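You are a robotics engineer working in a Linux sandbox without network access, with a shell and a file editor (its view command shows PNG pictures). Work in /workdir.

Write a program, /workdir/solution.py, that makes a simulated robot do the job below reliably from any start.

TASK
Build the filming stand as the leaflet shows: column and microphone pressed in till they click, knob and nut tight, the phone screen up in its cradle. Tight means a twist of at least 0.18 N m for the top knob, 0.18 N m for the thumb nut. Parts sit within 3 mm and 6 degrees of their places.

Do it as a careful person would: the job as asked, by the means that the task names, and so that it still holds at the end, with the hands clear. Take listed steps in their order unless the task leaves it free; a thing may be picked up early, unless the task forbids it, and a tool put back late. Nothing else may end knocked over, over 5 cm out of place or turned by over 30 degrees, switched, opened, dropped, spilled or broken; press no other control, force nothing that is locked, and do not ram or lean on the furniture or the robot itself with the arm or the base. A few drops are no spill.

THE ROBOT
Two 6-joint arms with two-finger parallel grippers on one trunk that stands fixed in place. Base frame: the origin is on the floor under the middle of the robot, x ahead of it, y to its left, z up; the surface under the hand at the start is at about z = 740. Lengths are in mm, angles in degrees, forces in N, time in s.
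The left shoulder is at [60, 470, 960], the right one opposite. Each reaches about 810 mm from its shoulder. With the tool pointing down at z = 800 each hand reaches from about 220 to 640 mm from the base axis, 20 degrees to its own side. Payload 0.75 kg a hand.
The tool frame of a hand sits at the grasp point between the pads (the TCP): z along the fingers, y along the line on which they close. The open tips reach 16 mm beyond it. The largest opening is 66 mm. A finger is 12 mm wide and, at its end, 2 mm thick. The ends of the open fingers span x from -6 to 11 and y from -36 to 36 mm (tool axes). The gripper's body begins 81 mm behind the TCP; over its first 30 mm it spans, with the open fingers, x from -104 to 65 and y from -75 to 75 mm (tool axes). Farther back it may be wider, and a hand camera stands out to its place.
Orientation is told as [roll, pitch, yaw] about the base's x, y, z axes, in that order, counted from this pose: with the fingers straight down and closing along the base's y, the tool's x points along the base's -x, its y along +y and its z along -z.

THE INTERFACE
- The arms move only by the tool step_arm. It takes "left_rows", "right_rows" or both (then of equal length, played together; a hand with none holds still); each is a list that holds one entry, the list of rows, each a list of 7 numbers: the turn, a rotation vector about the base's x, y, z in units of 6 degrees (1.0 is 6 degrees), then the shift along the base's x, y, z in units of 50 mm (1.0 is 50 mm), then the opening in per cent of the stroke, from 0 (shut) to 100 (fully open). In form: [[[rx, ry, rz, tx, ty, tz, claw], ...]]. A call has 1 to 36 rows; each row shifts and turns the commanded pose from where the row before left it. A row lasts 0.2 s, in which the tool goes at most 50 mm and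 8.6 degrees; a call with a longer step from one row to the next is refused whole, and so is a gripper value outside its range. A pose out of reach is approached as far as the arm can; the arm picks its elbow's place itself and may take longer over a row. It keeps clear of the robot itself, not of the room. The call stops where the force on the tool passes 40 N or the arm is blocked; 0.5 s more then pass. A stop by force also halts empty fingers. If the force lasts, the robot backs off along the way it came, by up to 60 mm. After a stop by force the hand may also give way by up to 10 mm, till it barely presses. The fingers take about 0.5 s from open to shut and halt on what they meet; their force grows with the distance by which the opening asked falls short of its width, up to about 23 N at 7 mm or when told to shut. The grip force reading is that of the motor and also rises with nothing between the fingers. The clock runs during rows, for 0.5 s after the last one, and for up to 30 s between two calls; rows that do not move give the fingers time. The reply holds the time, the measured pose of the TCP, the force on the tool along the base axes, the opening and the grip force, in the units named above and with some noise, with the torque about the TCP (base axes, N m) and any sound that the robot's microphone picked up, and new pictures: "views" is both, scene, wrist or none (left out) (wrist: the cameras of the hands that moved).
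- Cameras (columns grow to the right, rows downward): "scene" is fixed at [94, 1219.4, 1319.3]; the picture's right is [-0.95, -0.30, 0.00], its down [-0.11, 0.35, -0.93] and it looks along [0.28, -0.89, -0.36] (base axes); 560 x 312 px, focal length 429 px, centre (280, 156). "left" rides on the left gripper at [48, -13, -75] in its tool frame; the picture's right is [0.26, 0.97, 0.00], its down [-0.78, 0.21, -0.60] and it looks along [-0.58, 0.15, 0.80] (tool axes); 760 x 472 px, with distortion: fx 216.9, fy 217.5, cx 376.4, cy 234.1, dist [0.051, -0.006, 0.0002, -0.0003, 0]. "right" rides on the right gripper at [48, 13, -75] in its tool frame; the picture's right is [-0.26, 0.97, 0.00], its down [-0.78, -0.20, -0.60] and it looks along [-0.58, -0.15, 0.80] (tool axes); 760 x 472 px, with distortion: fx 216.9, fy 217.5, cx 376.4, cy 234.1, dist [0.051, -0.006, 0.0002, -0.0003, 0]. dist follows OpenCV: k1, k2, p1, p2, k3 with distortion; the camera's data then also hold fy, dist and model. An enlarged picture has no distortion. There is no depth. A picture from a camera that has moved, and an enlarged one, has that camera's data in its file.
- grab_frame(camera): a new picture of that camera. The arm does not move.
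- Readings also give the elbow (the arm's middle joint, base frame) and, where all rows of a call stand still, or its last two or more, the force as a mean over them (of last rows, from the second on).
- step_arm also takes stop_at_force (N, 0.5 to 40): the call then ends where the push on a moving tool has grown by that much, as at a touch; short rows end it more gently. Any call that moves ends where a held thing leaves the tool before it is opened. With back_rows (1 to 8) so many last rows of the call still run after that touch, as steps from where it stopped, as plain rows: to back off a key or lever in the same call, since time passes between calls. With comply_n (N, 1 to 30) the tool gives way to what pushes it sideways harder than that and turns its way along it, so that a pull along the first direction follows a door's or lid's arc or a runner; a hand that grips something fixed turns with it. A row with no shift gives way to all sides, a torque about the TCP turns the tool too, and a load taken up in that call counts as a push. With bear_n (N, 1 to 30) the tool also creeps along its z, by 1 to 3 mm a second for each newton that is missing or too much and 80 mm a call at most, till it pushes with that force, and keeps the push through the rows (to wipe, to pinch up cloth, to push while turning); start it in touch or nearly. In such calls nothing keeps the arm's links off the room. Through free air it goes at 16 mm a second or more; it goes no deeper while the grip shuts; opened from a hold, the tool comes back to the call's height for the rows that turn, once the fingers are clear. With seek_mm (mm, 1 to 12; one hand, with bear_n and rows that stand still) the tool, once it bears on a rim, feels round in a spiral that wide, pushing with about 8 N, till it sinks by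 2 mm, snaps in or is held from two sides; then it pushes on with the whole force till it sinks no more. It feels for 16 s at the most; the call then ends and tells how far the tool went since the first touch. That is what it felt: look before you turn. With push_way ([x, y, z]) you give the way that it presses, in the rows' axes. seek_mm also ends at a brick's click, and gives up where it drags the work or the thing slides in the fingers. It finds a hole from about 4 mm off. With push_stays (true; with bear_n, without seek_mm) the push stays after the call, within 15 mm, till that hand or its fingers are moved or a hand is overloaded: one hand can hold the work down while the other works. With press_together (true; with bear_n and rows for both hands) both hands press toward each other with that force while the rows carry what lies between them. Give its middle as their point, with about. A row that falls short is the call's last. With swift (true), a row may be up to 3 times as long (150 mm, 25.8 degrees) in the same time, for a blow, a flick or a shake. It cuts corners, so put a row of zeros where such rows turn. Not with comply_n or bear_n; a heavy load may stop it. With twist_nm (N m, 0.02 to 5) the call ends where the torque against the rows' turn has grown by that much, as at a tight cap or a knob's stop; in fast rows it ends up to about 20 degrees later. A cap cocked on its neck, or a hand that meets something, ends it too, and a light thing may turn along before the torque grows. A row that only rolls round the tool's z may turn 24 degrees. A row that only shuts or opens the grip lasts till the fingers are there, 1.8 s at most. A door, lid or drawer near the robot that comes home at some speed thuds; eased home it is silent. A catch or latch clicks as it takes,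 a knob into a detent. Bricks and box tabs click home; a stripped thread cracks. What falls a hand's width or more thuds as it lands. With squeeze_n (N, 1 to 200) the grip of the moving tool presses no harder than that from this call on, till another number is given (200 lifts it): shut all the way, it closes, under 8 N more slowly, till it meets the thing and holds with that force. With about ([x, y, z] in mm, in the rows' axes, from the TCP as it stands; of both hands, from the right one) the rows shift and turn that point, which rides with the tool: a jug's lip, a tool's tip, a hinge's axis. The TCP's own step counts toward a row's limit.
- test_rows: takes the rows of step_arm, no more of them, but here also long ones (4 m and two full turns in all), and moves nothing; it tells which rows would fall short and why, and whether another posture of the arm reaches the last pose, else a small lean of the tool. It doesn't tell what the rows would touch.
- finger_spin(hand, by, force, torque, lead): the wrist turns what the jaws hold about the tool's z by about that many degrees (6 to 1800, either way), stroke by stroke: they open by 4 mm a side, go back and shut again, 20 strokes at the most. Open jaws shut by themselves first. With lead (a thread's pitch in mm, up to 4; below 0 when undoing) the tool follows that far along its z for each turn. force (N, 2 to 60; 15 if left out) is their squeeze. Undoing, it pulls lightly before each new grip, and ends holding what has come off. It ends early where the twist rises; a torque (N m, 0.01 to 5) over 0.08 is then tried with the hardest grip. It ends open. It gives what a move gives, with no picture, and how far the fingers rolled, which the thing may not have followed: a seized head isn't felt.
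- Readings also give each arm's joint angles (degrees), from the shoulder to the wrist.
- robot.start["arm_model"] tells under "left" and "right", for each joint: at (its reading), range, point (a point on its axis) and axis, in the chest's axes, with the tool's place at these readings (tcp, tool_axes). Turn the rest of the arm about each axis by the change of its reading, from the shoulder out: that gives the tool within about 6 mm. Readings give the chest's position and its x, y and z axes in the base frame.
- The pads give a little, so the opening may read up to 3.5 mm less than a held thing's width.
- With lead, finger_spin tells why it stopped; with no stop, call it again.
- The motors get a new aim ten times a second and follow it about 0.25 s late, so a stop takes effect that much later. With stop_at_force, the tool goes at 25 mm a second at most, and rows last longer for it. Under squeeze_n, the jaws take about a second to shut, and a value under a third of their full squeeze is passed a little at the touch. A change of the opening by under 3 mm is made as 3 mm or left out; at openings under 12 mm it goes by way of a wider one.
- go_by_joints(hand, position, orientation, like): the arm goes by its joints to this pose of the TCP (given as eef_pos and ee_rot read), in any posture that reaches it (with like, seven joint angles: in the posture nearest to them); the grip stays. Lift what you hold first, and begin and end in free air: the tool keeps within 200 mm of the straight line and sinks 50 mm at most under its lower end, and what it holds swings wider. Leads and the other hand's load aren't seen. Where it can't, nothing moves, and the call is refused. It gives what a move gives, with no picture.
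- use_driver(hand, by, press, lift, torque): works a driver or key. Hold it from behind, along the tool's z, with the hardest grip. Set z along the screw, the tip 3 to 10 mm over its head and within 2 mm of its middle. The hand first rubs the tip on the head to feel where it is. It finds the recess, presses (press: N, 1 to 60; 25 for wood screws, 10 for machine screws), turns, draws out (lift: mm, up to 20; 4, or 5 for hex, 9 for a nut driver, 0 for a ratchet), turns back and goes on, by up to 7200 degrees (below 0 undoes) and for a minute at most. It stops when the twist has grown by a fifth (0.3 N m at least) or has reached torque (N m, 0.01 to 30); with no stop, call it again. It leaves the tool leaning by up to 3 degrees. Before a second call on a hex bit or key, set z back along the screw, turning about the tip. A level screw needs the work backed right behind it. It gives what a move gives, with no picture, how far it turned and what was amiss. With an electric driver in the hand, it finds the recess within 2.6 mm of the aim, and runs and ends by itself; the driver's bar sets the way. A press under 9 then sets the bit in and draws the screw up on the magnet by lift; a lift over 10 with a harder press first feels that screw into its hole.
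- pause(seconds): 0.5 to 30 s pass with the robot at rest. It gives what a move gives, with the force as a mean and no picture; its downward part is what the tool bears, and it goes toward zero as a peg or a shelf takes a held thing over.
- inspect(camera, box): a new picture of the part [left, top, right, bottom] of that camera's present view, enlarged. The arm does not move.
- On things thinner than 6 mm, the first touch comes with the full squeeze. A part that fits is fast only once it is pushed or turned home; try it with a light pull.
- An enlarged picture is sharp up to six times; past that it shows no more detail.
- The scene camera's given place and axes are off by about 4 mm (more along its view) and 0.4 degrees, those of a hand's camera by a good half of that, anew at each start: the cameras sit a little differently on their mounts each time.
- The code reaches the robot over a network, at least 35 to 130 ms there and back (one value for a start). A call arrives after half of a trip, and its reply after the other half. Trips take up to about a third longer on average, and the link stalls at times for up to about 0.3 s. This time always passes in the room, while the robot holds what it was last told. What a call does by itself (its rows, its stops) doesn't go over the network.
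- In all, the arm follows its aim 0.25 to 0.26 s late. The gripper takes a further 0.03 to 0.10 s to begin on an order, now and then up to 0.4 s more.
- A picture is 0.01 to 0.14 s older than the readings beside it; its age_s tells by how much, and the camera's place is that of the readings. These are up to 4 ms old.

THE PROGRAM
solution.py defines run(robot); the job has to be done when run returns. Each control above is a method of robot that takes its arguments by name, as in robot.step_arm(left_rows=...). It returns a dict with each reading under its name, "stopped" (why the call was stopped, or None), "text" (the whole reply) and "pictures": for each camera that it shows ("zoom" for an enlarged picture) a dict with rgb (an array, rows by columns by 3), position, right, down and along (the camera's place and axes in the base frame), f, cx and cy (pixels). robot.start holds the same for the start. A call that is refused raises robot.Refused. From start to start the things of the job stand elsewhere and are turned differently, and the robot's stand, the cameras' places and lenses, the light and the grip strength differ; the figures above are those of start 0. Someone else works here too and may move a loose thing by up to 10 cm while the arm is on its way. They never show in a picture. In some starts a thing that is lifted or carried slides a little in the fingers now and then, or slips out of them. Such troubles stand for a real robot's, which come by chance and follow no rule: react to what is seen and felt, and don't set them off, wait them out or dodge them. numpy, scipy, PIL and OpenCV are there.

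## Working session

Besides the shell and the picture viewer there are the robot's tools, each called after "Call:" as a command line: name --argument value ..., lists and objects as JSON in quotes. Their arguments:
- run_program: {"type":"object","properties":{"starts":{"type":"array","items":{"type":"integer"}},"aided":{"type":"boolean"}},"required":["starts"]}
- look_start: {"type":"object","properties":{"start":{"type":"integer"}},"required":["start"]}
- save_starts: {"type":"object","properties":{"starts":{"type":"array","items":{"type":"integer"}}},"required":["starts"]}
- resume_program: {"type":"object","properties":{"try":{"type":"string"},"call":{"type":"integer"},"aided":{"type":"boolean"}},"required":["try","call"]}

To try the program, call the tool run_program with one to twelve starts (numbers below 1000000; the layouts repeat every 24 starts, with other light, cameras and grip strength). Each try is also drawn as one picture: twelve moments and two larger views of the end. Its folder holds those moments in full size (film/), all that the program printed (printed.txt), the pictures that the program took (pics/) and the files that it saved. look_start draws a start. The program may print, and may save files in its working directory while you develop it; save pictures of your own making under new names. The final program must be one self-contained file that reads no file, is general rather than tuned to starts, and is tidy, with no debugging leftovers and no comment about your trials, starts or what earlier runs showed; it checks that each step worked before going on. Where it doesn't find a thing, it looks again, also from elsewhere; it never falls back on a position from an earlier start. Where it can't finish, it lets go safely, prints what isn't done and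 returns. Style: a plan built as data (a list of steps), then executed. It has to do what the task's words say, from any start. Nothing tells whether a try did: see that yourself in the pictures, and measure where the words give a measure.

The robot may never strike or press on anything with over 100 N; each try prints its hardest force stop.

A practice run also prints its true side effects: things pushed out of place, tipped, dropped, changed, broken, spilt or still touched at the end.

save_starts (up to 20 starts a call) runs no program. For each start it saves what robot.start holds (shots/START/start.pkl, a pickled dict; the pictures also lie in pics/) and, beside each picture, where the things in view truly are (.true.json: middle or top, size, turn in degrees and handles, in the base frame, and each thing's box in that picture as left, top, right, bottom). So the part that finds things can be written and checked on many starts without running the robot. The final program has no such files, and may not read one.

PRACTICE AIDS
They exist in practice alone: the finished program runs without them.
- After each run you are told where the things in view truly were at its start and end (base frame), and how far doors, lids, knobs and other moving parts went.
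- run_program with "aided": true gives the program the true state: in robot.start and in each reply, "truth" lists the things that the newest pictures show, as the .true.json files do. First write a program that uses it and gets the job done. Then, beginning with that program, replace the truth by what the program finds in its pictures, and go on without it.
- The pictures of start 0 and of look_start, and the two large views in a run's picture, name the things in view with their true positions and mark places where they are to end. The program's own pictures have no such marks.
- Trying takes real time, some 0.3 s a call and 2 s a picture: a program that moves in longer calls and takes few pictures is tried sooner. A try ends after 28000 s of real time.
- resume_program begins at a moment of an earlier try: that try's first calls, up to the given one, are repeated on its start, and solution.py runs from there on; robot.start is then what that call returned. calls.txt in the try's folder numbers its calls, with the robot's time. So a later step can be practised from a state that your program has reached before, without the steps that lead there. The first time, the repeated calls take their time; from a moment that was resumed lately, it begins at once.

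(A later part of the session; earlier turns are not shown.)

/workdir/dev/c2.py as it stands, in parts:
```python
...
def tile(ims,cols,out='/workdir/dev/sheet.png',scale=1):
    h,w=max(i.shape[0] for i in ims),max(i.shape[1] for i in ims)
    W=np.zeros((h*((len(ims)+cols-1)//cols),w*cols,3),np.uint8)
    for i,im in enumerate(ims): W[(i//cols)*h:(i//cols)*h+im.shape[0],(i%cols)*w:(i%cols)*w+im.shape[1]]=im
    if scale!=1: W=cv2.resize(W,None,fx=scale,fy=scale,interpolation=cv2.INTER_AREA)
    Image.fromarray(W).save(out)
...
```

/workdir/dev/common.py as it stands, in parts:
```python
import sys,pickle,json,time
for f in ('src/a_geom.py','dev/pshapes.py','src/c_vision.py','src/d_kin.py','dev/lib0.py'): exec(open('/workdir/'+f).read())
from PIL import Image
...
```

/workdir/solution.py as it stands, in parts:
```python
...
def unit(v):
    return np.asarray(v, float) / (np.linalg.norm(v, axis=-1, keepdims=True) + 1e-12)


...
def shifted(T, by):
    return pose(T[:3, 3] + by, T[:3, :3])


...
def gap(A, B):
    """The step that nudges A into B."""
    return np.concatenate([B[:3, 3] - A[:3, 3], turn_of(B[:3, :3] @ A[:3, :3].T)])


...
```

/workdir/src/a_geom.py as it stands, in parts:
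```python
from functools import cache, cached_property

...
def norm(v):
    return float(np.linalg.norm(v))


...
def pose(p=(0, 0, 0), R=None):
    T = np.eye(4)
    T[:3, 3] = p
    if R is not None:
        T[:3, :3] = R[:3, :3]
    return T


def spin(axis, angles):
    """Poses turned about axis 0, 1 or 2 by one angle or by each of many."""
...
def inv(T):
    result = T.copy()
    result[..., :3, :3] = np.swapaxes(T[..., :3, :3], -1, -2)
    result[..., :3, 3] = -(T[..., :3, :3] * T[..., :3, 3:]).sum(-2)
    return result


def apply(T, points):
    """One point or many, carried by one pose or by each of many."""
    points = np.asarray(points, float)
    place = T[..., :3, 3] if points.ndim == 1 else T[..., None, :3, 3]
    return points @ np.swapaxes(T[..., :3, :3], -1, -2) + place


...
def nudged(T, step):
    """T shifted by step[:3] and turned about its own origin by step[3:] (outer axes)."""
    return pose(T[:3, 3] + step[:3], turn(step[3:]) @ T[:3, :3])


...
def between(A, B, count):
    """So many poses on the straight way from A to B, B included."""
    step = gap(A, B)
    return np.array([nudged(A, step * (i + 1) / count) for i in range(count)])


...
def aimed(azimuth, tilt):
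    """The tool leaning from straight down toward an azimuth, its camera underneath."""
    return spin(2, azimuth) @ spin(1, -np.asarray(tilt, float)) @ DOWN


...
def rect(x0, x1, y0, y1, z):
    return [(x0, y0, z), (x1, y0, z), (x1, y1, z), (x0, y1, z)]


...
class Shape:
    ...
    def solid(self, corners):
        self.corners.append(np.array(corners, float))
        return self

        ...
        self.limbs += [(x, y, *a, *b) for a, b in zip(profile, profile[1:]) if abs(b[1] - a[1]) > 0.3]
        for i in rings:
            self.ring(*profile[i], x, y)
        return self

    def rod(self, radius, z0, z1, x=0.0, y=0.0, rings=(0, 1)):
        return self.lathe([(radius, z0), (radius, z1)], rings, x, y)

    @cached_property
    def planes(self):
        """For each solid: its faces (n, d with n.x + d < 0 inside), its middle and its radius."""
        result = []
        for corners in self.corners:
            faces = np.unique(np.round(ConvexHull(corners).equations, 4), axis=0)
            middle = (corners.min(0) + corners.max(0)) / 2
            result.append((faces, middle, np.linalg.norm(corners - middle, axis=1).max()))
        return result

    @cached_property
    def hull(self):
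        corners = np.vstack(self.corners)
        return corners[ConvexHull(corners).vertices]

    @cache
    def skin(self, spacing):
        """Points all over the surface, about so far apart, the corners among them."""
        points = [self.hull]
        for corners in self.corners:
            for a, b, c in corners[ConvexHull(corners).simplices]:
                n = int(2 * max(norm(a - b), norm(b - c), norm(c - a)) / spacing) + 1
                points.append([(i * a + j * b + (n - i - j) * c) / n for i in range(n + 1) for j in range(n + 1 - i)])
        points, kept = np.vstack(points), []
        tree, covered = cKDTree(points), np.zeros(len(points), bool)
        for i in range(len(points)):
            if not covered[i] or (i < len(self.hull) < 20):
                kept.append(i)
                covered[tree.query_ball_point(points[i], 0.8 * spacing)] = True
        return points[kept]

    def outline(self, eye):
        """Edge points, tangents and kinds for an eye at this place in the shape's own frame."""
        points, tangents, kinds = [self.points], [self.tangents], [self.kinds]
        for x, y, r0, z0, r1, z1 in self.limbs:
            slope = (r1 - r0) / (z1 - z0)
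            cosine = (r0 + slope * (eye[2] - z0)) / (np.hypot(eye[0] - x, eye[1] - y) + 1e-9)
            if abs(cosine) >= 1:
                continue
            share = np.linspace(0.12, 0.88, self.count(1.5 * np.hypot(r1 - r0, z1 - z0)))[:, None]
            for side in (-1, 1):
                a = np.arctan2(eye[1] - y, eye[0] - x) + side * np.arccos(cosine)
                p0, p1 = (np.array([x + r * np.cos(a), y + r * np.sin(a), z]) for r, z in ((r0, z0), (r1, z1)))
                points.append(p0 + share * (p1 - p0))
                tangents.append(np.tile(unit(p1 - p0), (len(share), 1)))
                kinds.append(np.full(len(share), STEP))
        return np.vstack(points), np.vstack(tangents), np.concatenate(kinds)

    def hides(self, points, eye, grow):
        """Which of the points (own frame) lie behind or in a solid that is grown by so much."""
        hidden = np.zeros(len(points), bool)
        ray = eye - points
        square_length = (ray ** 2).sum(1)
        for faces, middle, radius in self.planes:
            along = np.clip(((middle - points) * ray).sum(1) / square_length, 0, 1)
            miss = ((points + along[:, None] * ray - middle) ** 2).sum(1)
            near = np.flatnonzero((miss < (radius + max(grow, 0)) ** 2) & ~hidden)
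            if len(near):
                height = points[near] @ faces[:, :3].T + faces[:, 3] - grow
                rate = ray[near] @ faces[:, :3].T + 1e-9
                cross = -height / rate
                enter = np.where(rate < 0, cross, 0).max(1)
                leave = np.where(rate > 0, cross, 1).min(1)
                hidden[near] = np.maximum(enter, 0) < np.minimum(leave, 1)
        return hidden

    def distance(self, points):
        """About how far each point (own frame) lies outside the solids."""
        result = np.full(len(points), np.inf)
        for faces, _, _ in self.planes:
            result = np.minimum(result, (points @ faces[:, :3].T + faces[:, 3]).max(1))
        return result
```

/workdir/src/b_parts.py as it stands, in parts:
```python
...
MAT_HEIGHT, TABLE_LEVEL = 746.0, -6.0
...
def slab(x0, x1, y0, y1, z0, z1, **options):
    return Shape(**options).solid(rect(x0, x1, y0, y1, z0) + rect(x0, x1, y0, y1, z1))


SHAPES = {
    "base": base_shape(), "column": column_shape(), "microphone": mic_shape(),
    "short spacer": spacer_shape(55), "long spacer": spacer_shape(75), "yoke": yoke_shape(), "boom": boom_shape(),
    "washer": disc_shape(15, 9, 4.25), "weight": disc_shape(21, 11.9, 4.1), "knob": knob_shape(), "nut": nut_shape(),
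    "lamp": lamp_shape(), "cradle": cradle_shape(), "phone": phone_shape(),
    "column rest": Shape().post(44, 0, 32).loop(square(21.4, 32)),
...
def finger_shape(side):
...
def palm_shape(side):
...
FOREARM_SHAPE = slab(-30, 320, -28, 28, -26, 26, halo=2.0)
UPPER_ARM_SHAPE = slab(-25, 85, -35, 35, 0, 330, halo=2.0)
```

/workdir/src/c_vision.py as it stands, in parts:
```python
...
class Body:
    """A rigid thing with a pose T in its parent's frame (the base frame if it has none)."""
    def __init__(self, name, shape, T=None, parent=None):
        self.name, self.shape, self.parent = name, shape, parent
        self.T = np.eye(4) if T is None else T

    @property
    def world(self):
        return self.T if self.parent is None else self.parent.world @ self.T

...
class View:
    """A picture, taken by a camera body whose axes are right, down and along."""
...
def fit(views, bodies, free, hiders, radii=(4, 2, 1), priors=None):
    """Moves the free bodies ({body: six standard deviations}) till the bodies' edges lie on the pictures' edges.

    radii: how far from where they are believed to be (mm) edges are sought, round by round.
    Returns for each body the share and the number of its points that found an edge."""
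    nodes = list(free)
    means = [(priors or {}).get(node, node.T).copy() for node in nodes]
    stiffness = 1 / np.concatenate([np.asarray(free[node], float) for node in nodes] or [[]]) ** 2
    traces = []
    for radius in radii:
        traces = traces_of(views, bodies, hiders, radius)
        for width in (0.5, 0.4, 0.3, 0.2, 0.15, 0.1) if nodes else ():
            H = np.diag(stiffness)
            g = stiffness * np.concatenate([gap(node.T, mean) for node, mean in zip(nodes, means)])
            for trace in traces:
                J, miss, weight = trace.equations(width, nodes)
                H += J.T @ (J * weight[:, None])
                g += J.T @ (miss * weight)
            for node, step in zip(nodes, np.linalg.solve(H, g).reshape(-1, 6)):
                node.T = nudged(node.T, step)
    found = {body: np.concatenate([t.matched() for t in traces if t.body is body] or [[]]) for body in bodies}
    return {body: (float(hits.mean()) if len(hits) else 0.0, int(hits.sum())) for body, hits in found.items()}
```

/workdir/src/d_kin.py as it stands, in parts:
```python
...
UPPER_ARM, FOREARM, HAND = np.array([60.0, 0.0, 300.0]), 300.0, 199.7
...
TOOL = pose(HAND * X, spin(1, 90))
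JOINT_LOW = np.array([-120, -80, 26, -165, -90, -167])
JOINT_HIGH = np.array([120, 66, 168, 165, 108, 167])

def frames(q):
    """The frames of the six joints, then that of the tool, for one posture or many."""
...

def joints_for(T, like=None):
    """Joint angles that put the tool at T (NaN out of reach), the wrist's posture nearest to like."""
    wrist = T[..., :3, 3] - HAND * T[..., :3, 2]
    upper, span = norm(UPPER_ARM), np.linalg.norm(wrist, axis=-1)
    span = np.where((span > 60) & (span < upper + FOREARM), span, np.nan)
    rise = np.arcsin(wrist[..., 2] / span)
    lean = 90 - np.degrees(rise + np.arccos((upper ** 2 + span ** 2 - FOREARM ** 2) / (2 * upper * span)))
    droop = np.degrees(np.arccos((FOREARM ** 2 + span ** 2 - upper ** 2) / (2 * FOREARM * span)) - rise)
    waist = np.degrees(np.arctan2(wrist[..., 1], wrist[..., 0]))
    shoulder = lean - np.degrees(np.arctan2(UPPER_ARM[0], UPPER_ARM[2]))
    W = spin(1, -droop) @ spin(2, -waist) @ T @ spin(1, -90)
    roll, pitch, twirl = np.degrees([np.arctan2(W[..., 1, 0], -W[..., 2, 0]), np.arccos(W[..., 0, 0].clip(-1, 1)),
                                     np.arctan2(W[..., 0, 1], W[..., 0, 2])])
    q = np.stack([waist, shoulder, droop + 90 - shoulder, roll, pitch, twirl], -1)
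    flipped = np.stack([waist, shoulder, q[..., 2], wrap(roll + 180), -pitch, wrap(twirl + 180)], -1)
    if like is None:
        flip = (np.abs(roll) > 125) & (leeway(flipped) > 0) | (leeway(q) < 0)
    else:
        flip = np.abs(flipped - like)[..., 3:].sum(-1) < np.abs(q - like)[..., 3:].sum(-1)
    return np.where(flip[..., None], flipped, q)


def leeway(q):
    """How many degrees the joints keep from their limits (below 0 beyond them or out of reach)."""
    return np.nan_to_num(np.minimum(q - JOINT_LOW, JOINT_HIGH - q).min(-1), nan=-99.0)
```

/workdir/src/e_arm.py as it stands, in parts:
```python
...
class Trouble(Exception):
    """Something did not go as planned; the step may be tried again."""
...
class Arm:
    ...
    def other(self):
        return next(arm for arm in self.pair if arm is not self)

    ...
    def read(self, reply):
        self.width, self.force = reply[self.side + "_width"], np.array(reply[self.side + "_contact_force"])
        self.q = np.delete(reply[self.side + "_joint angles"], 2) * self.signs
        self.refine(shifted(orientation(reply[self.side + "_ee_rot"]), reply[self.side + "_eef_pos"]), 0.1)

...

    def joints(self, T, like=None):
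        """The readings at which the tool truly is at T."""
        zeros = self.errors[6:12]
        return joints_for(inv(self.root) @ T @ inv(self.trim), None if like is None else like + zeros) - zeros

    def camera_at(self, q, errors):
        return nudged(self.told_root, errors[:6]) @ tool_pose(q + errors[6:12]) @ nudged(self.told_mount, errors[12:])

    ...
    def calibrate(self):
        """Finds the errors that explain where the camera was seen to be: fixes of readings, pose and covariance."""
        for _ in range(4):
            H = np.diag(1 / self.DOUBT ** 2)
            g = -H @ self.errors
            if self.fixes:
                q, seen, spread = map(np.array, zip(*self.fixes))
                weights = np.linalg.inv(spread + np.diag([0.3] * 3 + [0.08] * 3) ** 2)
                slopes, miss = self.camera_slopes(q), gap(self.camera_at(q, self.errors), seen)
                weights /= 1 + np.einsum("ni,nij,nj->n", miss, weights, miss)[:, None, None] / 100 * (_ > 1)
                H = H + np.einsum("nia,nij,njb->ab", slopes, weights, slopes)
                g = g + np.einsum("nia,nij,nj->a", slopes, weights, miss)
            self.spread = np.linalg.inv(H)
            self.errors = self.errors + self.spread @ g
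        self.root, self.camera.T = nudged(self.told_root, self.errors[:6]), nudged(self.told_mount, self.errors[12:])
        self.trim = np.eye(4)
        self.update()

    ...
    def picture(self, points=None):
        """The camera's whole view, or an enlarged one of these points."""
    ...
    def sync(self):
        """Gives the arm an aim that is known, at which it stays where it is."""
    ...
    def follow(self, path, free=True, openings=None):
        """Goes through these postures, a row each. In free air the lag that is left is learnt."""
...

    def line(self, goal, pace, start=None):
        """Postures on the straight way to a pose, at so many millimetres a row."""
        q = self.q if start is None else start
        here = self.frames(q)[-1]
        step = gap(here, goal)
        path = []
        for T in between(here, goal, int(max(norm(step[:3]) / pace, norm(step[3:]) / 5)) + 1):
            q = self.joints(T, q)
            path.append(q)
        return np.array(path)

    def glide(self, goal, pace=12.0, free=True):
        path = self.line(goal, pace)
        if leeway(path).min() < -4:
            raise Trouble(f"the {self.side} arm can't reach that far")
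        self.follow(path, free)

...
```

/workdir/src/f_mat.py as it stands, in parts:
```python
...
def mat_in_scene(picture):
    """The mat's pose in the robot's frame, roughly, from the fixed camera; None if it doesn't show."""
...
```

View /workdir/dev/scenes.png

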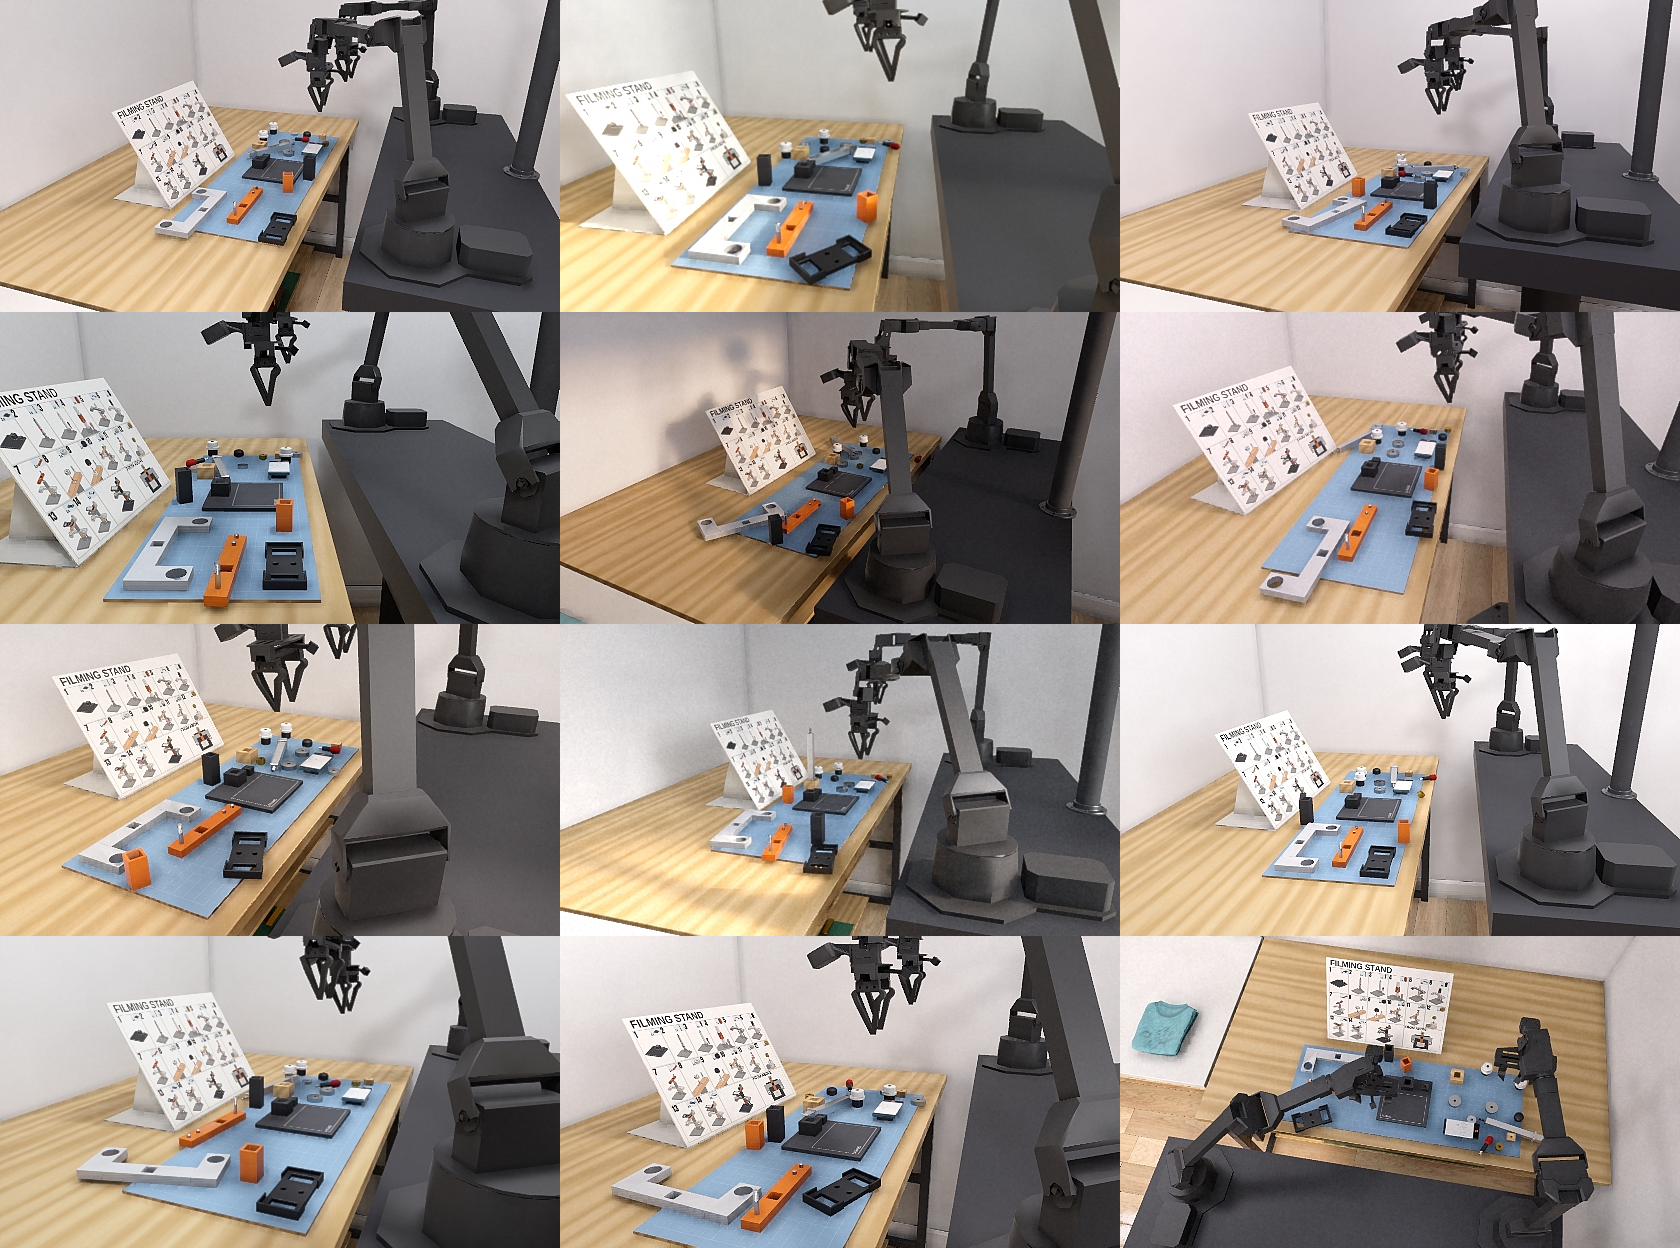

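```bash
cd /workdir; python3 - <<'EOF'
import re
s=open('src/a_geom.py').read()
old=s[s.index("    @cached_property\n    def planes"):s.index("    @cached_property\n    def hull")]
new='''    @cached_property
    def planes(self):
        """For each solid: its faces (n, d with n.x + d < 0 inside), its middle and its half size."""
        result = []
        for corners in self.corners:
            low, high = corners.min(0), corners.max(0)
            box = np.hstack([np.vstack([np.eye(3), -np.eye(3)]), np.concatenate([-high, low])[:, None]])
            faces = np.unique(np.round(np.vstack([ConvexHull(corners).equations, box]), 4) + 0.0, axis=0)
            result.append((faces, (low + high) / 2, (high - low) / 2))
        return result

'''
s=s.replace(old,new)
old=s[s.index("    @cache\n    def skin"):s.index("    def outline")]
new='''    @cached_property
    def middle(self):
        return (self.hull.min(0) + self.hull.max(0)) / 2

    @cached_property
    def radius(self):
        return np.linalg.norm(self.hull - self.middle, axis=1).max()

    @cached_property
    def skin(self):
        """Points all over the surface, the corners and edges first."""
        spacing, edges, faces = np.clip(self.radius / 10, 3.5, 25), [], []
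        for corners in self.corners:
            for a, b, c in corners[ConvexHull(corners).simplices]:
                n = int(2 * max(norm(a - b), norm(b - c), norm(c - a)) / spacing) + 1
                i, j = np.nonzero(np.add.outer(np.arange(n + 1), np.arange(n + 1)) <= n)
                points = (np.outer(i, a) + np.outer(j, b) + np.outer(n - i - j, c)) / n
                edges.append(points[i * j * (n - i - j) == 0])
                faces.append(points)
        points = np.vstack(self.corners + edges + faces)
        tree, covered, kept = cKDTree(points), np.zeros(len(points), bool), []
        for i in range(len(points)):
            if not covered[i]:
                kept.append(i)
                covered[tree.query_ball_point(points[i], 0.9 * spacing)] = True
        return np.vstack([points[kept], self.hull])

'''
s=s.replace(old,new)
s=s.replace('''        for faces, middle, radius in self.planes:
            along''','''        for faces, middle, half in self.planes:
            along''').replace("(miss < (radius + max(grow, 0)) ** 2)","(miss < (norm(half) + max(grow, 0)) ** 2)")
old=s[s.index("    def distance(self"):]
new='''    def distance(self, points, cap):
        """About how far each point (own frame) lies outside the solids, cap at the most."""
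        result = np.full(points.shape[:-1], float(cap))
        for faces, middle, half in self.planes:
            offset = np.abs(points - middle) - half
            near = (offset[..., 0] < cap) & (offset[..., 1] < cap) & (offset[..., 2] < cap)
            if near.any():
                result[near] = np.minimum(result[near], (faces[:, :3] @ points[near].T + faces[:, 3:]).max(0))
        return result


def clearance(movers, obstacles, cap):
    """How near shapes come to the obstacles (cap at the most); movers holds each shape with its many poses."""
    result = np.full(len(movers[0][1]), float(cap))
    for body in obstacles:
        back = inv(body.world)
        for shape, poses in movers:
            poses = back @ poses
            near = body.shape.distance(apply(poses, shape.middle), shape.radius + cap) < shape.radius + result
            if near.any():
                if shape.radius < body.shape.radius:
                    distance = body.shape.distance(apply(poses[near], shape.skin), cap)
                else:
                    distance = shape.distance(apply(inv(poses[near]), body.shape.skin), cap)
                result[near] = np.minimum(result[near], distance.min(1))
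    return result
'''
s=s.replace(old,new).replace("from functools import cache, cached_property","from functools import cached_property")
open('src/a_geom.py','w').write(s)

s=open('src/c_vision.py').read()
s=s.replace('''    Returns for each body the share and the number of its points that found an edge."""''','''    Returns for each body the share and the number of its points that found an edge; a free body's doubt becomes
    the covariance of its pose."""''')
s=s.replace('''            for node, step in zip(nodes, np.linalg.solve(H, g).reshape(-1, 6)):
                node.T = nudged(node.T, step)
''','''            spread = np.linalg.inv(H)
            for i, (node, step) in enumerate(zip(nodes, (spread @ g).reshape(-1, 6))):
                node.T, node.doubt = nudged(node.T, step), spread[6 * i:6 * i + 6, 6 * i:6 * i + 6]
''')
s=s.replace("        self.T = np.eye(4) if T is None else T\n","        self.T, self.doubt = np.eye(4) if T is None else T, None\n")
open('src/c_vision.py','w').write(s)
EOF
cat >> src/b_parts.py <<'EOF'

# What the arms keep clear of: the table, the room that the leaflet may take, and the robot's own stand (its frame)
TABLE_SHAPE = slab(-190, 600, -700, 700, -60, TABLE_LEVEL).solid(rect(-150, 150, -400, 400, -6) + rect(-150, 150, -400, 400, 0))
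LEAFLET_SHAPE = Shape().solid(rect(168, 420, -260, 410, 0) + rect(292, 420, -260, 410, 275))
STAND_SHAPE = slab(-300, 175, -620, 620, 600, 833).rod(95, 833, 910, 60, 470).rod(95, 833, 910, 60, -470)
UNSEEN_SHAPE = slab(-200, 250, -480, 480, 0, 230)
EOF
cat > /tmp/t1.py <<'EOF'
exec(open('/workdir/dev/c2.py').read())
t=time.time()
for n,s in list(SHAPES.items())+[('finger',finger_shape(1)),('palm',palm_shape(1)),('fore',FOREARM_SHAPE),('upper',UPPER_ARM_SHAPE)]:
    print(n,len(s.skin),round(s.radius),[len(p[0]) for p in s.planes],round(time.time()-t,2))
EOF
python3 /tmp/t1.py; python3 - <<'EOF'
import pickle
s=pickle.load(open('/workdir/shots/0/start.pkl','rb'))
print(s.keys()); print(s['arm_model']['right']); print(s['text'][:1500])
EOF
```

```text
base 453 121 [6, 6, 6] 0.01
column 170 110 [6, 6, 6, 10, 30] 0.02
microphone 320 37 [18, 18, 54] 0.04
short spacer 608 34 [6] 0.04
long spacer 584 43 [6] 0.05
yoke 204 126 [6, 6, 6] 0.06
boom 196 100 [6, 30, 18, 18] 0.07
washer 180 16 [18] 0.08
weight 330 22 [18] 0.08
knob 266 20 [54] 0.09
nut 206 15 [18, 18] 0.1
lamp 607 27 [18, 18, 30] 0.12
cradle 347 70 [6, 6, 6, 6, 6, 6, 6] 0.13
phone 380 65 [6] 0.14
column rest 710 35 [6] 0.15
microphone rest 270 21 [6] 0.16
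finger 329 54 [11, 21] 0.16
palm 495 111 [6, 6, 6, 6, 10, 10] 0.18
fore 246 179 [6] 0.18
upper 449 177 [6] 0.19
dict_keys(['stopped', 'text', 'time_s', 'left_eef_pos', 'left_ee_rot', 'left_contact_force', 'left_moment', 'left_width', 'left_grasp_force', 'left_joint angles', 'left_elbow', 'right_eef_pos', 'right_ee_rot', 'right_contact_force', 'right_moment', 'right_width', 'right_grasp_force', 'right_joint angles', 'right_elbow', 'chest position', 'chest axes', 'pictures', 'arm_model'])
{'at': [50.46, 7.93, 0.0, 83.18, -0.01, 89.81, 50.18], 'range': [[-175.0, 175.0], [-104.0, 70.0], [0.0, 0.0], [2.0, 178.0], [-175.0, 175.0], [-105.0, 126.0], [-175.0, 175.0]], 'point': [[60.0, -470.0, -48.1], [60.0, -470.0, 0.0], [60.0, -470.0, 0.0], [123.9, -392.6, 288.9], [251.2, -238.4, 285.0], [314.8, -161.3, 283.1], [313.8, -162.6, 178.3]], 'axis': [[0.0, 0.0, 1.0], [-0.7712, 0.6366, 0.0], [0.0, 0.0, 0.0], [-0.7712, 0.6366, 0.0], [0.6365, 0.771, -0.0194], [-0.7712, 0.6366, -0.0002], [-0.0101, -0.0126, -0.9999]], 'slides': [False, False, False, False, False, False, False], 'tcp': [312.9, -163.8, 83.4], 'tool_axes': [[-0.9999, -0.0041, 0.0093], [-0.0042, 0.9999, -0.0125], [-0.0093, -0.0126, -0.9999]]}
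time_s: 0.0
left_eef_pos: [334.1, 113.0, 1017.1]
left_ee_rot: [0.8, 0.5, -0.2]
left_contact_force: [-0.1, 0.1, -0.2]
left_moment: [0.01, 0.0, 0.0]
left_width: 65.9
left_grasp_force: 0.0
left_joint angles: [52.5, 18.9, 0.0, 72.5, -0.1, 89.5, 52.3]
left_elbow: [153.0, 348.0, 1225.0]
right_eef_pos: [313.0, -163.9, 1043.4]
right_ee_rot: [-0.7, 0.5, 0.2]
right_contact_force: [-0.3, -0.2, 0.3]
right_moment: [-0.02, 0.01, 0.01]
right_width: 65.9
right_grasp_force: 0.1
right_joint angles: [50.5, 7.9, 0.0, 83.2, 0.0, 89.8, 50.2]
right_elbow: [124.1, -393.1, 1249.1]
chest position: [-0.0, 0.0, 960.0]
chest axes: [[1.0, 0.0, 0.0], [0.0, 1.0, 0.0], [0.0, 0.0, 1.0]]
```

```bash
cd /workdir; python3 - <<'EOF'
s=open('src/d_kin.py').read()
s=s.replace("JOINT_LOW = np.array([-120, -80, 26, -165, -90, -167])\nJOINT_HIGH = np.array([120, 66, 168, 165, 108, 167])",
"JOINT_LOW = np.array([-120, -80, 16, -160, 14, -167])\nJOINT_HIGH = np.array([120, 66, 168, 160, 108, 167])")
old=s[s.index("def joints_for"):s.index("def leeway")]
new='''def joints_for(T):
    """Joint angles that put the tool at T (NaN out of reach), elbow up and wrist bent forward."""
    wrist = T[..., :3, 3] - HAND * T[..., :3, 2]
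    upper, span = norm(UPPER_ARM), np.linalg.norm(wrist, axis=-1)
    span = np.where((span > 60) & (span < upper + FOREARM), span, np.nan)
    rise = np.arcsin(wrist[..., 2] / span)
    lean = 90 - np.degrees(rise + np.arccos((upper ** 2 + span ** 2 - FOREARM ** 2) / (2 * upper * span)))
    droop = np.degrees(np.arccos((FOREARM ** 2 + span ** 2 - upper ** 2) / (2 * FOREARM * span)) - rise)
    waist = np.degrees(np.arctan2(wrist[..., 1], wrist[..., 0]))
    shoulder = lean - np.degrees(np.arctan2(UPPER_ARM[0], UPPER_ARM[2]))
    W = spin(1, -droop) @ spin(2, -waist) @ T @ spin(1, -90)
    roll, pitch, twirl = np.degrees([np.arctan2(W[..., 1, 0], -W[..., 2, 0]), np.arccos(W[..., 0, 0].clip(-1, 1)),
                                     np.arctan2(W[..., 0, 1], W[..., 0, 2])])
    return np.stack([waist, shoulder, droop + 90 - shoulder, roll, pitch, twirl], -1)


'''
s=s.replace(old,new)
open('src/d_kin.py','w').write(s)
EOF
cat > /tmp/t1.py <<'EOF'
exec(open('/workdir/dev/c2.py').read())
for e in (5,10,12,16,20,26,30,35,40):
    q=np.array([0,30,e,0,60,0.]); f=frames(q); print(e,norm(f[4][:3,3]))
EOF
python3 /tmp/t1.py
```

```text
5 605.0228527877521
10 605.901584366807
12 605.9301849235804
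16 605.4337701832542
20 604.1997988258418
26 600.9694581409749
30 597.9001360438036
35 593.0397285854095
40 587.0505546459619
```

```bash
cd /workdir; sed -i 's/JOINT_LOW = np.array(\[-120, -80, 16,/JOINT_LOW = np.array([-120, -80, 26,/' src/d_kin.py
python3 - <<'EOF'
s=open('/workdir/src/e_arm.py').read()
old=s[s.index("    def joints(self, T, like=None):"):s.index("    def camera_at")]
new='''    def joints(self, T):
        """The readings at which the tool truly is at T."""
        return joints_for(inv(self.root) @ T @ inv(self.trim)) - self.errors[6:12]

    def movers(self, q, opening, load=None):
        """The arm's shapes with their poses in these postures; load is a shape with its pose in the hand."""
        chain = self.frames(np.atleast_2d(q))
        parts = [(self.hand.shape, np.eye(4))] + ([load] if load else [])
        parts += [(finger.shape, pose(Y * s * opening / 2)) for finger, s in zip(self.fingers, (-1, 1))]
        return [(shape, chain[-1] @ T) for shape, T in parts] + [(FOREARM_SHAPE, chain[2])]

    @property
    def load(self):
        return self.held and (self.held.shape, self.held.T)

'''
s=s.replace(old,new)
old=s[s.index("    def line(self, goal"):s.index("    def glide")]
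new='''    def line(self, goal, pace):
        """Postures on the straight way to a pose, at so many millimetres a row."""
        step = gap(self.hand.T, goal)
        return self.joints(between(self.hand.T, goal, int(max(norm(step[:3]) / pace, norm(step[3:]) / 5)) + 1))

'''
s=s.replace(old,new)
s=s.replace('''        self.root, self.camera.T = nudged''','''        self.root, self.camera.T = nudged''')
open('/workdir/src/e_arm.py','w').write(s)
EOF
cat > src/g_room.py <<'EOF'
# ---------------------------------------------------------------------------
# The room: what stands where, and ways through it
# ---------------------------------------------------------------------------
def cheapest(costs, surcharge):
    """The index of the least cost plus surcharge(index), which is dear to reckon; None if all are infinite."""
    least, choice = np.inf, None
    for i in np.argsort(costs):
        if not costs[i] < least:
            break
        total = costs[i] + surcharge(i)
        if total < least:
            least, choice = total, i
    return choice


def strain(q):
    """The cost of a posture: infinite out of reach, and rising near the joints' limits."""
    room = np.minimum(q - JOINT_LOW, JOINT_HIGH - q) / (10, 10, 14, 40, 16, 25)
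    return np.where(leeway(q) > 0, 20 * (np.maximum(1 - room, 0) ** 2).sum(-1), np.inf)


def travel_length(a, b):
    """About how many millimetres the hand's parts go from one posture to another."""
    return np.linalg.norm((a - b) * (8, 8, 7, 4, 4, 3), axis=-1)


class Room:
    LIFTS = ((0, 0), (40, 0), (90, 20), (160, 60), (250, 130), (320, 240))

    def __init__(self, arms):
        self.arms = arms
        self.table, self.leaflet = Body("table", TABLE_SHAPE), Body("leaflet", LEAFLET_SHAPE)
        self.stand = Body("stand", STAND_SHAPE)
        self.things = [Body("unseen", UNSEEN_SHAPE)]

    def locate_stand(self):
        right, left = sorted(self.arms, key=lambda arm: -arm.sign)
        across = left.root[:3, 3] - right.root[:3, 3]
        T = spin(2, np.degrees(np.arctan2(-across[0], across[1])))
        self.stand.T = shifted(T, right.root[:3, 3] - apply(T, right.shoulder[:3, 3]))

    def obstacles(self, arm, but=()):
        things = [body for body in self.things if body not in but and all(body is not a.held for a in self.arms)]
        return [self.table, self.leaflet, self.stand] + things + arm.other.bodies

    def hiders(self, arm):
        return arm.blinders + [body for body in self.things if body.name != "unseen"]

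    def raised(self, arm, q, height, pull):
        """The posture with the tool so much higher and nearer to the shoulder, or nearer still if it must be."""
        T = arm.frames(q)[-1]
        inward = unit((arm.root[:3, 3] - T[:3, 3]) * (1, 1, 0))
        options = arm.joints(shifted(T, height * Z + np.outer(pull + np.arange(0, 300, 10), inward)))
        options = options[options[:, 2] > min(q[2], JOINT_LOW[2] + 6) - 1]
        if height == 0 or not len(options):
            return q
        lifted = np.clip(options[0], JOINT_LOW, JOINT_HIGH)
        if np.abs(lifted - q)[[3, 5]].max() > 60:
            lifted[3:] = q[3:]
        return lifted

    def route(self, arm, goal, opening):
        """Postures from the arm's own to the goal, lifted at either end as far as need be, and the room in each."""
        obstacles = self.obstacles(arm)
        ends = [[self.raised(arm, q, *lift) for lift in self.LIFTS] for q in (arm.q, goal)]
        routes = [np.array([arm.q, a, b, goal]) for a in ends[0] for b in ends[1]]
        known = {}

        def leg(a, b):
            key = (a.tobytes(), b.tobytes())
            if key not in known:
                path = np.linspace(a, b, int(travel_length(a, b) / 22) + 2)
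                known[key] = path, clearance(arm.movers(path, opening, arm.load), obstacles, 30)
            return known[key]

        least = min(8, leg(arm.q, arm.q)[1][0], leg(goal, goal)[1][0]) - 1.5

        def danger(i):
            total = 0
            for a, b in zip(routes[i], routes[i][1:]):
                room = leg(a, b)[1][1:]
                if room.min() < least:
                    return np.inf
                total += 0.25 * ((30 - room) ** 2).sum()
            return total

        choice = cheapest([travel_length(r[1:], r[:-1]).sum() for r in routes], danger)
        if choice is None:
            raise Trouble(f"there is no free way for the {arm.side} arm")
        legs = [leg(a, b) for a, b in zip(routes[choice], routes[choice][1:])]
        return np.vstack([path for path, _ in legs]), np.concatenate([room for _, room in legs])

    def travel(self, arm, goal, opening=None):
        """Takes the arm to a posture: swiftly where there is room, slowly near things and at both ends."""
        opening = arm.opening if opening is None else opening
        path, room = self.route(arm, goal, arm.width if arm.held else max(opening, arm.width))
        lengths = travel_length(path[1:], path[:-1]) + 1e-3
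        gone = np.concatenate([[0], np.cumsum(lengths)])
        pace = np.minimum(np.interp(room, (8, 30), (16, 55)), 16 + 0.4 * np.minimum(gone, gone[-1] - gone))
        clock = np.concatenate([[0], np.cumsum(lengths / np.minimum(pace[1:], pace[:-1]))])
        ticks = np.linspace(0, clock[-1], int(clock[-1]) + 2)[1:]
        arm.opening = opening
        arm.follow(np.stack([np.interp(ticks, clock, joint) for joint in path.T], 1))
EOF
cat > dev/hook_rec.py <<'EOF'

# ---- dev hooks
import pickle,time
np.set_printoptions(precision=2,suppress=True,linewidth=200)
REC=[]
def record(arm,view,tag,**k):
    REC.append(dict(side=arm.side,tag=tag,rgb=view.rgb,f=view.f,centre=view.centre,k=view.k,q=arm.q.copy(),width=arm.width,oq=arm.other.q.copy(),owidth=arm.other.width,cam=view.camera.world.copy(),**k))
def dump(name='rec.pkl'): pickle.dump(REC,open(name,'wb'))
EOF
cat > dev/s1.py <<'EOF'
SURVEY=[(-120,-260,0,12),(-20,-400,75,15),(30,-300,140,0),(-40,-140,-70,5),(-150,-150,35,25)]
def run(robot):
    arms=[]; Arm(robot,'right',arms); Arm(robot,'left',arms); room=Room(arms)
    mat=mat_in_scene(robot.start['pictures']['scene'])
    pickle.dump(robot.start,open('start.pkl','wb'))
    for a in arms: a.told_root=inv(mat)@a.shoulder; a.calibrate(); a.sync()
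    room.locate_stand()
    for a in arms:
        for x,y,az,tilt in SURVEY:
            T=shifted(aimed(az*a.sign,tilt),(x,y*a.sign,280))
            inward=unit((a.root[:3,3]-T[:3,3])*(1,1,0))
            qs=a.joints(shifted(T,np.outer(np.arange(0,300,10),inward)))
            qs[:,4]=np.minimum(qs[:,4],104); qs[:,5]=qs[:,5].clip(-160,160)
            i=cheapest(strain(qs)+np.arange(30),lambda i:0 if clearance(a.movers(qs[i],66),room.obstacles(a),30)[0]>15 else np.inf)
            if i is None: print('skip'); continue
            t=time.time()
            try: room.travel(a,qs[i])
            except Trouble as e: print(e); continue
            t1=time.time()
            record(a,a.picture(),'full')
            p=robot.inspect(camera=a.side,box=[170,0,590,260]); record(a,View(p['pictures']['zoom'],a.camera),'zoom')
            print(a.side,i,a.q,'err',gap(a.frames(qs[i])[-1],a.hand.T)[:3],p['time_s'],round(t1-t,1),round(time.time()-t1,1))
        room.travel(a,np.array([0,-15,100,0,90,0.]))
    dump()
EOF
cat > build.sh <<'EOF'
#!/bin/bash
# usage: build.sh [extra files]
cd /workdir; python3 - "$@" <<'PY'
import sys,glob
open('solution.py','w').write('\n\n'.join(open(f).read().rstrip('\n')+'\n' for f in sorted(glob.glob('src/*.py'))+sys.argv[1:]))
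PY
python3 -m py_compile solution.py && wc -l solution.py
EOF
chmod +x build.sh; ./build.sh dev/hook_rec.py dev/s1.py
```

```text
1105 solution.py
```

Call:
run_program --starts '[0,1]'

```text
start 0: the program crashed; ended at 4 s after 5 calls; force stops 0; side effects: none; picture: runs/014_start0/film.png
truly, at the start (base frame, mm): short spacer middle [423.0, 122.0, 773.0], turned -163.0 degrees; long spacer middle [383.0, 22.0, 783.0], turned -8.0 degrees; lamp yoke middle [625.0, 328.0, 754.0], turned 90.0 degrees; spot lamp middle [634.0, -249.0, 769.0], turned -109.0 degrees; spot lamp middle [630.0, -358.0, 769.0], turned -91.0 degrees; camera boom middle [503.0, 255.0, 774.0], turned 0.0 degrees; thick washer middle [544.0, -369.0, 750.0], turned 93.0 degrees; counterweight middle [503.0, -154.0, 752.0], turned 10.0 degrees; counterweight middle [551.0, -256.0, 752.0], turned -65.0 degrees; phone cradle middle [381.0, 343.0, 753.0], turned 91.0 degrees; phone middle [425.0, -195.0, 762.0], turned -90.0 degrees; square column middle [567.0, -157.0, 759.0], turned -122.0 degrees; top knob middle [488.0, -359.0, 758.0], turned -180.0 degrees; thumb nut middle [395.0, -282.0, 754.0], turned 101.0 degrees; microphone middle [498.0, -300.0, 756.0], turned -12.0 degrees; stand base middle [500.0, 5.0, 767.0], turned -90.0 degrees
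truly, at the end (base frame, mm): short spacer middle [423.0, 122.0, 773.0], turned -163.0 degrees; long spacer middle [383.0, 22.0, 783.0], turned -8.0 degrees; lamp yoke middle [625.0, 328.0, 754.0], turned 90.0 degrees; spot lamp middle [634.0, -249.0, 769.0], turned -109.0 degrees; spot lamp middle [630.0, -358.0, 769.0], turned -91.0 degrees; camera boom middle [503.0, 255.0, 774.0], turned 0.0 degrees; thick washer middle [544.0, -369.0, 750.0], turned 93.0 degrees; counterweight middle [503.0, -154.0, 752.0], turned 10.0 degrees; counterweight middle [551.0, -256.0, 752.0], turned -65.0 degrees; phone cradle middle [381.0, 343.0, 753.0], turned 91.0 degrees; phone middle [425.0, -195.0, 762.0], turned -90.0 degrees; square column middle [567.0, -157.0, 759.0], turned -122.0 degrees; top knob middle [488.0, -359.0, 758.0], turned -180.0 degrees; thumb nut middle [395.0, -282.0, 754.0], turned 101.0 degrees; microphone middle [498.0, -300.0, 756.0], turned -12.0 degrees; stand base middle [500.0, 5.0, 767.0], turned -90.0 degrees
Traceback (most recent call last):
  File "solution.py", line 1103, in run
    print(a.side,i,a.q,'err',gap(a.frames(qs[i])[-1],a.hand.T)[:3],p['time_s'],round(t1-t,1),round(time.time()-t1,1))
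                                                                   ~^^^^^^^^^^
KeyError: 'time_s'

start 1: the program crashed; ended at 4 s after 5 calls; force stops 0; side effects: none; picture: runs/014_start1/film.png
truly, at the start (base frame, mm): short spacer middle [319.0, 32.0, 773.0], turned -40.0 degrees; long spacer middle [591.0, -98.0, 783.0], turned 100.0 degrees; lamp yoke middle [548.0, 117.0, 754.0], turned -90.0 degrees; spot lamp middle [608.0, -306.0, 769.0], turned 72.0 degrees; spot lamp middle [532.0, -475.0, 769.0], turned -120.0 degrees; camera boom middle [453.0, 105.0, 774.0], turned 0.0 degrees; thick washer middle [588.0, -446.0, 750.0], turned -93.0 degrees; counterweight middle [315.0, -517.0, 752.0], turned 70.0 degrees; counterweight middle [450.0, -446.0, 752.0], turned -103.0 degrees; phone cradle middle [357.0, 193.0, 753.0], turned 48.0 degrees; phone middle [375.0, -345.0, 762.0], turned -90.0 degrees; square column middle [470.0, -312.0, 761.0], turned -121.0 degrees; top knob middle [505.0, -372.0, 758.0], turned 85.0 degrees; thumb nut middle [402.0, -502.0, 754.0], turned 153.0 degrees; microphone middle [311.0, -480.0, 753.0], turned 57.0 degrees; stand base middle [450.0, -145.0, 767.0], turned -90.0 degrees
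truly, at the end (base frame, mm): short spacer middle [319.0, 32.0, 773.0], turned -40.0 degrees; long spacer middle [591.0, -98.0, 783.0], turned 100.0 degrees; lamp yoke middle [548.0, 117.0, 754.0], turned -90.0 degrees; spot lamp middle [608.0, -306.0, 769.0], turned 72.0 degrees; spot lamp middle [532.0, -475.0, 769.0], turned -120.0 degrees; camera boom middle [453.0, 105.0, 774.0], turned 0.0 degrees; thick washer middle [588.0, -446.0, 750.0], turned -93.0 degrees; counterweight middle [315.0, -517.0, 752.0], turned 70.0 degrees; counterweight middle [450.0, -446.0, 752.0], turned -103.0 degrees; phone cradle middle [357.0, 193.0, 753.0], turned 48.0 degrees; phone middle [375.0, -345.0, 762.0], turned -90.0 degrees; square column middle [470.0, -312.0, 761.0], turned -121.0 degrees; top knob middle [505.0, -372.0, 758.0], turned 85.0 degrees; thumb nut middle [402.0, -502.0, 754.0], turned 153.0 degrees; microphone middle [311.0, -480.0, 753.0], turned 57.0 degrees; stand base middle [450.0, -145.0, 767.0], turned -90.0 degrees
Traceback (most recent call last):
  File "solution.py", line 1103, in run
    print(a.side,i,a.q,'err',gap(a.frames(qs[i])[-1],a.hand.T)[:3],p['time_s'],round(t1-t,1),round(time.time()-t1,1))
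                                                                   ~^^^^^^^^^^
KeyError: 'time_s'
```

```bash
cd /workdir; sed -i "s/p\['time_s'\],//" dev/s1.py; ./build.sh dev/hook_rec.py dev/s1.py
```

```text
1105 solution.py
```

Call:
run_program --starts '[4]'

```text
start 4: the program ran to its end; ended at 55 s after 34 calls; force stops 0; side effects: none; picture: runs/015_start4/film.png
truly, at the start (base frame, mm): short spacer middle [334.0, 139.0, 773.0], turned 156.0 degrees; long spacer middle [443.0, 343.0, 783.0], turned -41.0 degrees; lamp yoke middle [585.0, 303.0, 754.0], turned 57.0 degrees; spot lamp middle [584.0, -289.0, 769.0], turned 24.0 degrees; spot lamp middle [534.0, -433.0, 769.0], turned 117.0 degrees; camera boom middle [453.0, 205.0, 774.0], turned 0.0 degrees; thick washer middle [514.0, -342.0, 750.0], turned -3.0 degrees; counterweight middle [518.0, -203.0, 752.0], turned 8.0 degrees; counterweight middle [512.0, -290.0, 752.0], turned -93.0 degrees; phone cradle middle [331.0, 285.0, 753.0], turned 104.0 degrees; phone middle [375.0, -245.0, 762.0], turned -90.0 degrees; square column middle [598.0, -371.0, 758.0], turned -36.0 degrees; top knob middle [452.0, -377.0, 758.0], turned -141.0 degrees; thumb nut middle [448.0, -208.0, 754.0], turned -92.0 degrees; microphone middle [281.0, -398.0, 750.0], turned 18.0 degrees; stand base middle [450.0, -45.0, 767.0], turned -90.0 degrees
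truly, at the end (base frame, mm): short spacer middle [334.0, 139.0, 773.0], turned 156.0 degrees; long spacer middle [443.0, 343.0, 783.0], turned -41.0 degrees; lamp yoke middle [585.0, 303.0, 754.0], turned 57.0 degrees; spot lamp middle [584.0, -289.0, 769.0], turned 24.0 degrees; spot lamp middle [534.0, -433.0, 769.0], turned 117.0 degrees; camera boom middle [453.0, 205.0, 774.0], turned 0.0 degrees; thick washer middle [514.0, -342.0, 750.0], turned -3.0 degrees; counterweight middle [518.0, -203.0, 752.0], turned 8.0 degrees; counterweight middle [512.0, -290.0, 752.0], turned -93.0 degrees; phone cradle middle [331.0, 285.0, 753.0], turned 104.0 degrees; phone middle [375.0, -245.0, 762.0], turned -90.0 degrees; square column middle [598.0, -371.0, 758.0], turned -36.0 degrees; top knob middle [452.0, -377.0, 758.0], turned -141.0 degrees; thumb nut middle [448.0, -208.0, 754.0], turned -92.0 degrees; microphone middle [281.0, -398.0, 750.0], turned 18.0 degrees
right 0 [ 32.73 -13.45 111.01  -6.95  71.38  35.57] err [0.02 0.47 5.65] 1.1 1.6
right 0 [ -5.64   2.66  95.13  15.    80.14 -81.94] err [-0.33 -0.45 -2.72] 1.6 1.6
right 0 [  14.66   17.9    72.37   -0.1    89.9  -124.25] err [-0.38  0.28 -0.1 ] 1.6 1.7
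right 0 [ 38.67  21.43  67.01  -4.63  93.33 109.59] err [1.04 0.15 0.55] 2.8 1.2
right 0 [ 49.52 -12.69 113.92  -8.16  54.45  18.8 ] err [ 0.06 -0.16  1.04] 2.2 1.3
left 0 [-46.13   0.9   95.68   8.88  74.21 -46.78] err [0.21 0.29 3.81] 1.4 1.3
left 0 [-11.1    6.7   89.6  -13.85  77.93  66.97] err [-0.72  0.76 -1.03] 1.7 1.1
left 1 [-26.88  28.01  56.68  -0.11  95.39 114.47] err [ 2.27 -0.19 -1.24] 1.5 1.2
left 6 [ -47.89   25.71   60.83    4.49   96.02 -116.4 ] err [-1.2   0.93 -2.5 ] 2.8 1.3
left 0 [-58.99   4.3   94.37  10.96  58.1  -27.01] err [ 0.8  -2.19  3.  ] 1.9 1.2
```

```bash
cd /workdir; cat runs/015_start4/calls.txt | cut -c1-120 | head -20
```

```text
1 0.9 s go_by_joints
2 1.7 s go_by_joints
3 4.3 s step_arm
4 4.4 s grab_frame
5 4.5 s inspect
6 8.1 s step_arm
7 8.2 s grab_frame
8 8.3 s inspect
9 11.9 s step_arm
10 12.0 s grab_frame
11 12.1 s inspect
12 18.9 s step_arm
13 19.0 s grab_frame
14 19.1 s inspect
15 24.4 s step_arm
16 24.5 s grab_frame
17 24.6 s inspect
18 27.8 s step_arm
19 31.2 s step_arm
20 31.3 s grab_frame
```

```bash
cd /workdir; cat >> dev/c2.py <<'EOF'
class FakeRobot:
    class Refused(Exception): pass
    def __init__(s,start): s.start=start
def run_dir(s,n=None):
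    return sorted(d for d in glob.glob(f'/workdir/runs/*_start{s}') if os.path.exists(d+'/rec.pkl') and (n is None or int(os.path.basename(d)[:3]) in np.atleast_1d(n)))[-1]
def view_of(r,camera):
    return View(dict(rgb=r['rgb'],f=r['f'][0],fy=r['f'][1],cx=r['centre'][0],cy=r['centre'][1],dist=r['k']),camera)
EOF
cat > /tmp/t1.py <<'EOF'
exec(open('/workdir/dev/c2.py').read())
R=pickle.load(open(run_dir(4)+'/rec.pkl','rb'))
print([r['rgb'].shape for r in R[:2]],R[1]['f'],R[1]['centre'])
tile([np.ascontiguousarray(r['rgb'][::-1,::-1]) for r in R],4,scale=.55)
EOF
python3 /tmp/t1.py
```

```text
[(472, 760, 3), (473, 760, 3)] [408.3 408.3] [373.4 421.8]
```

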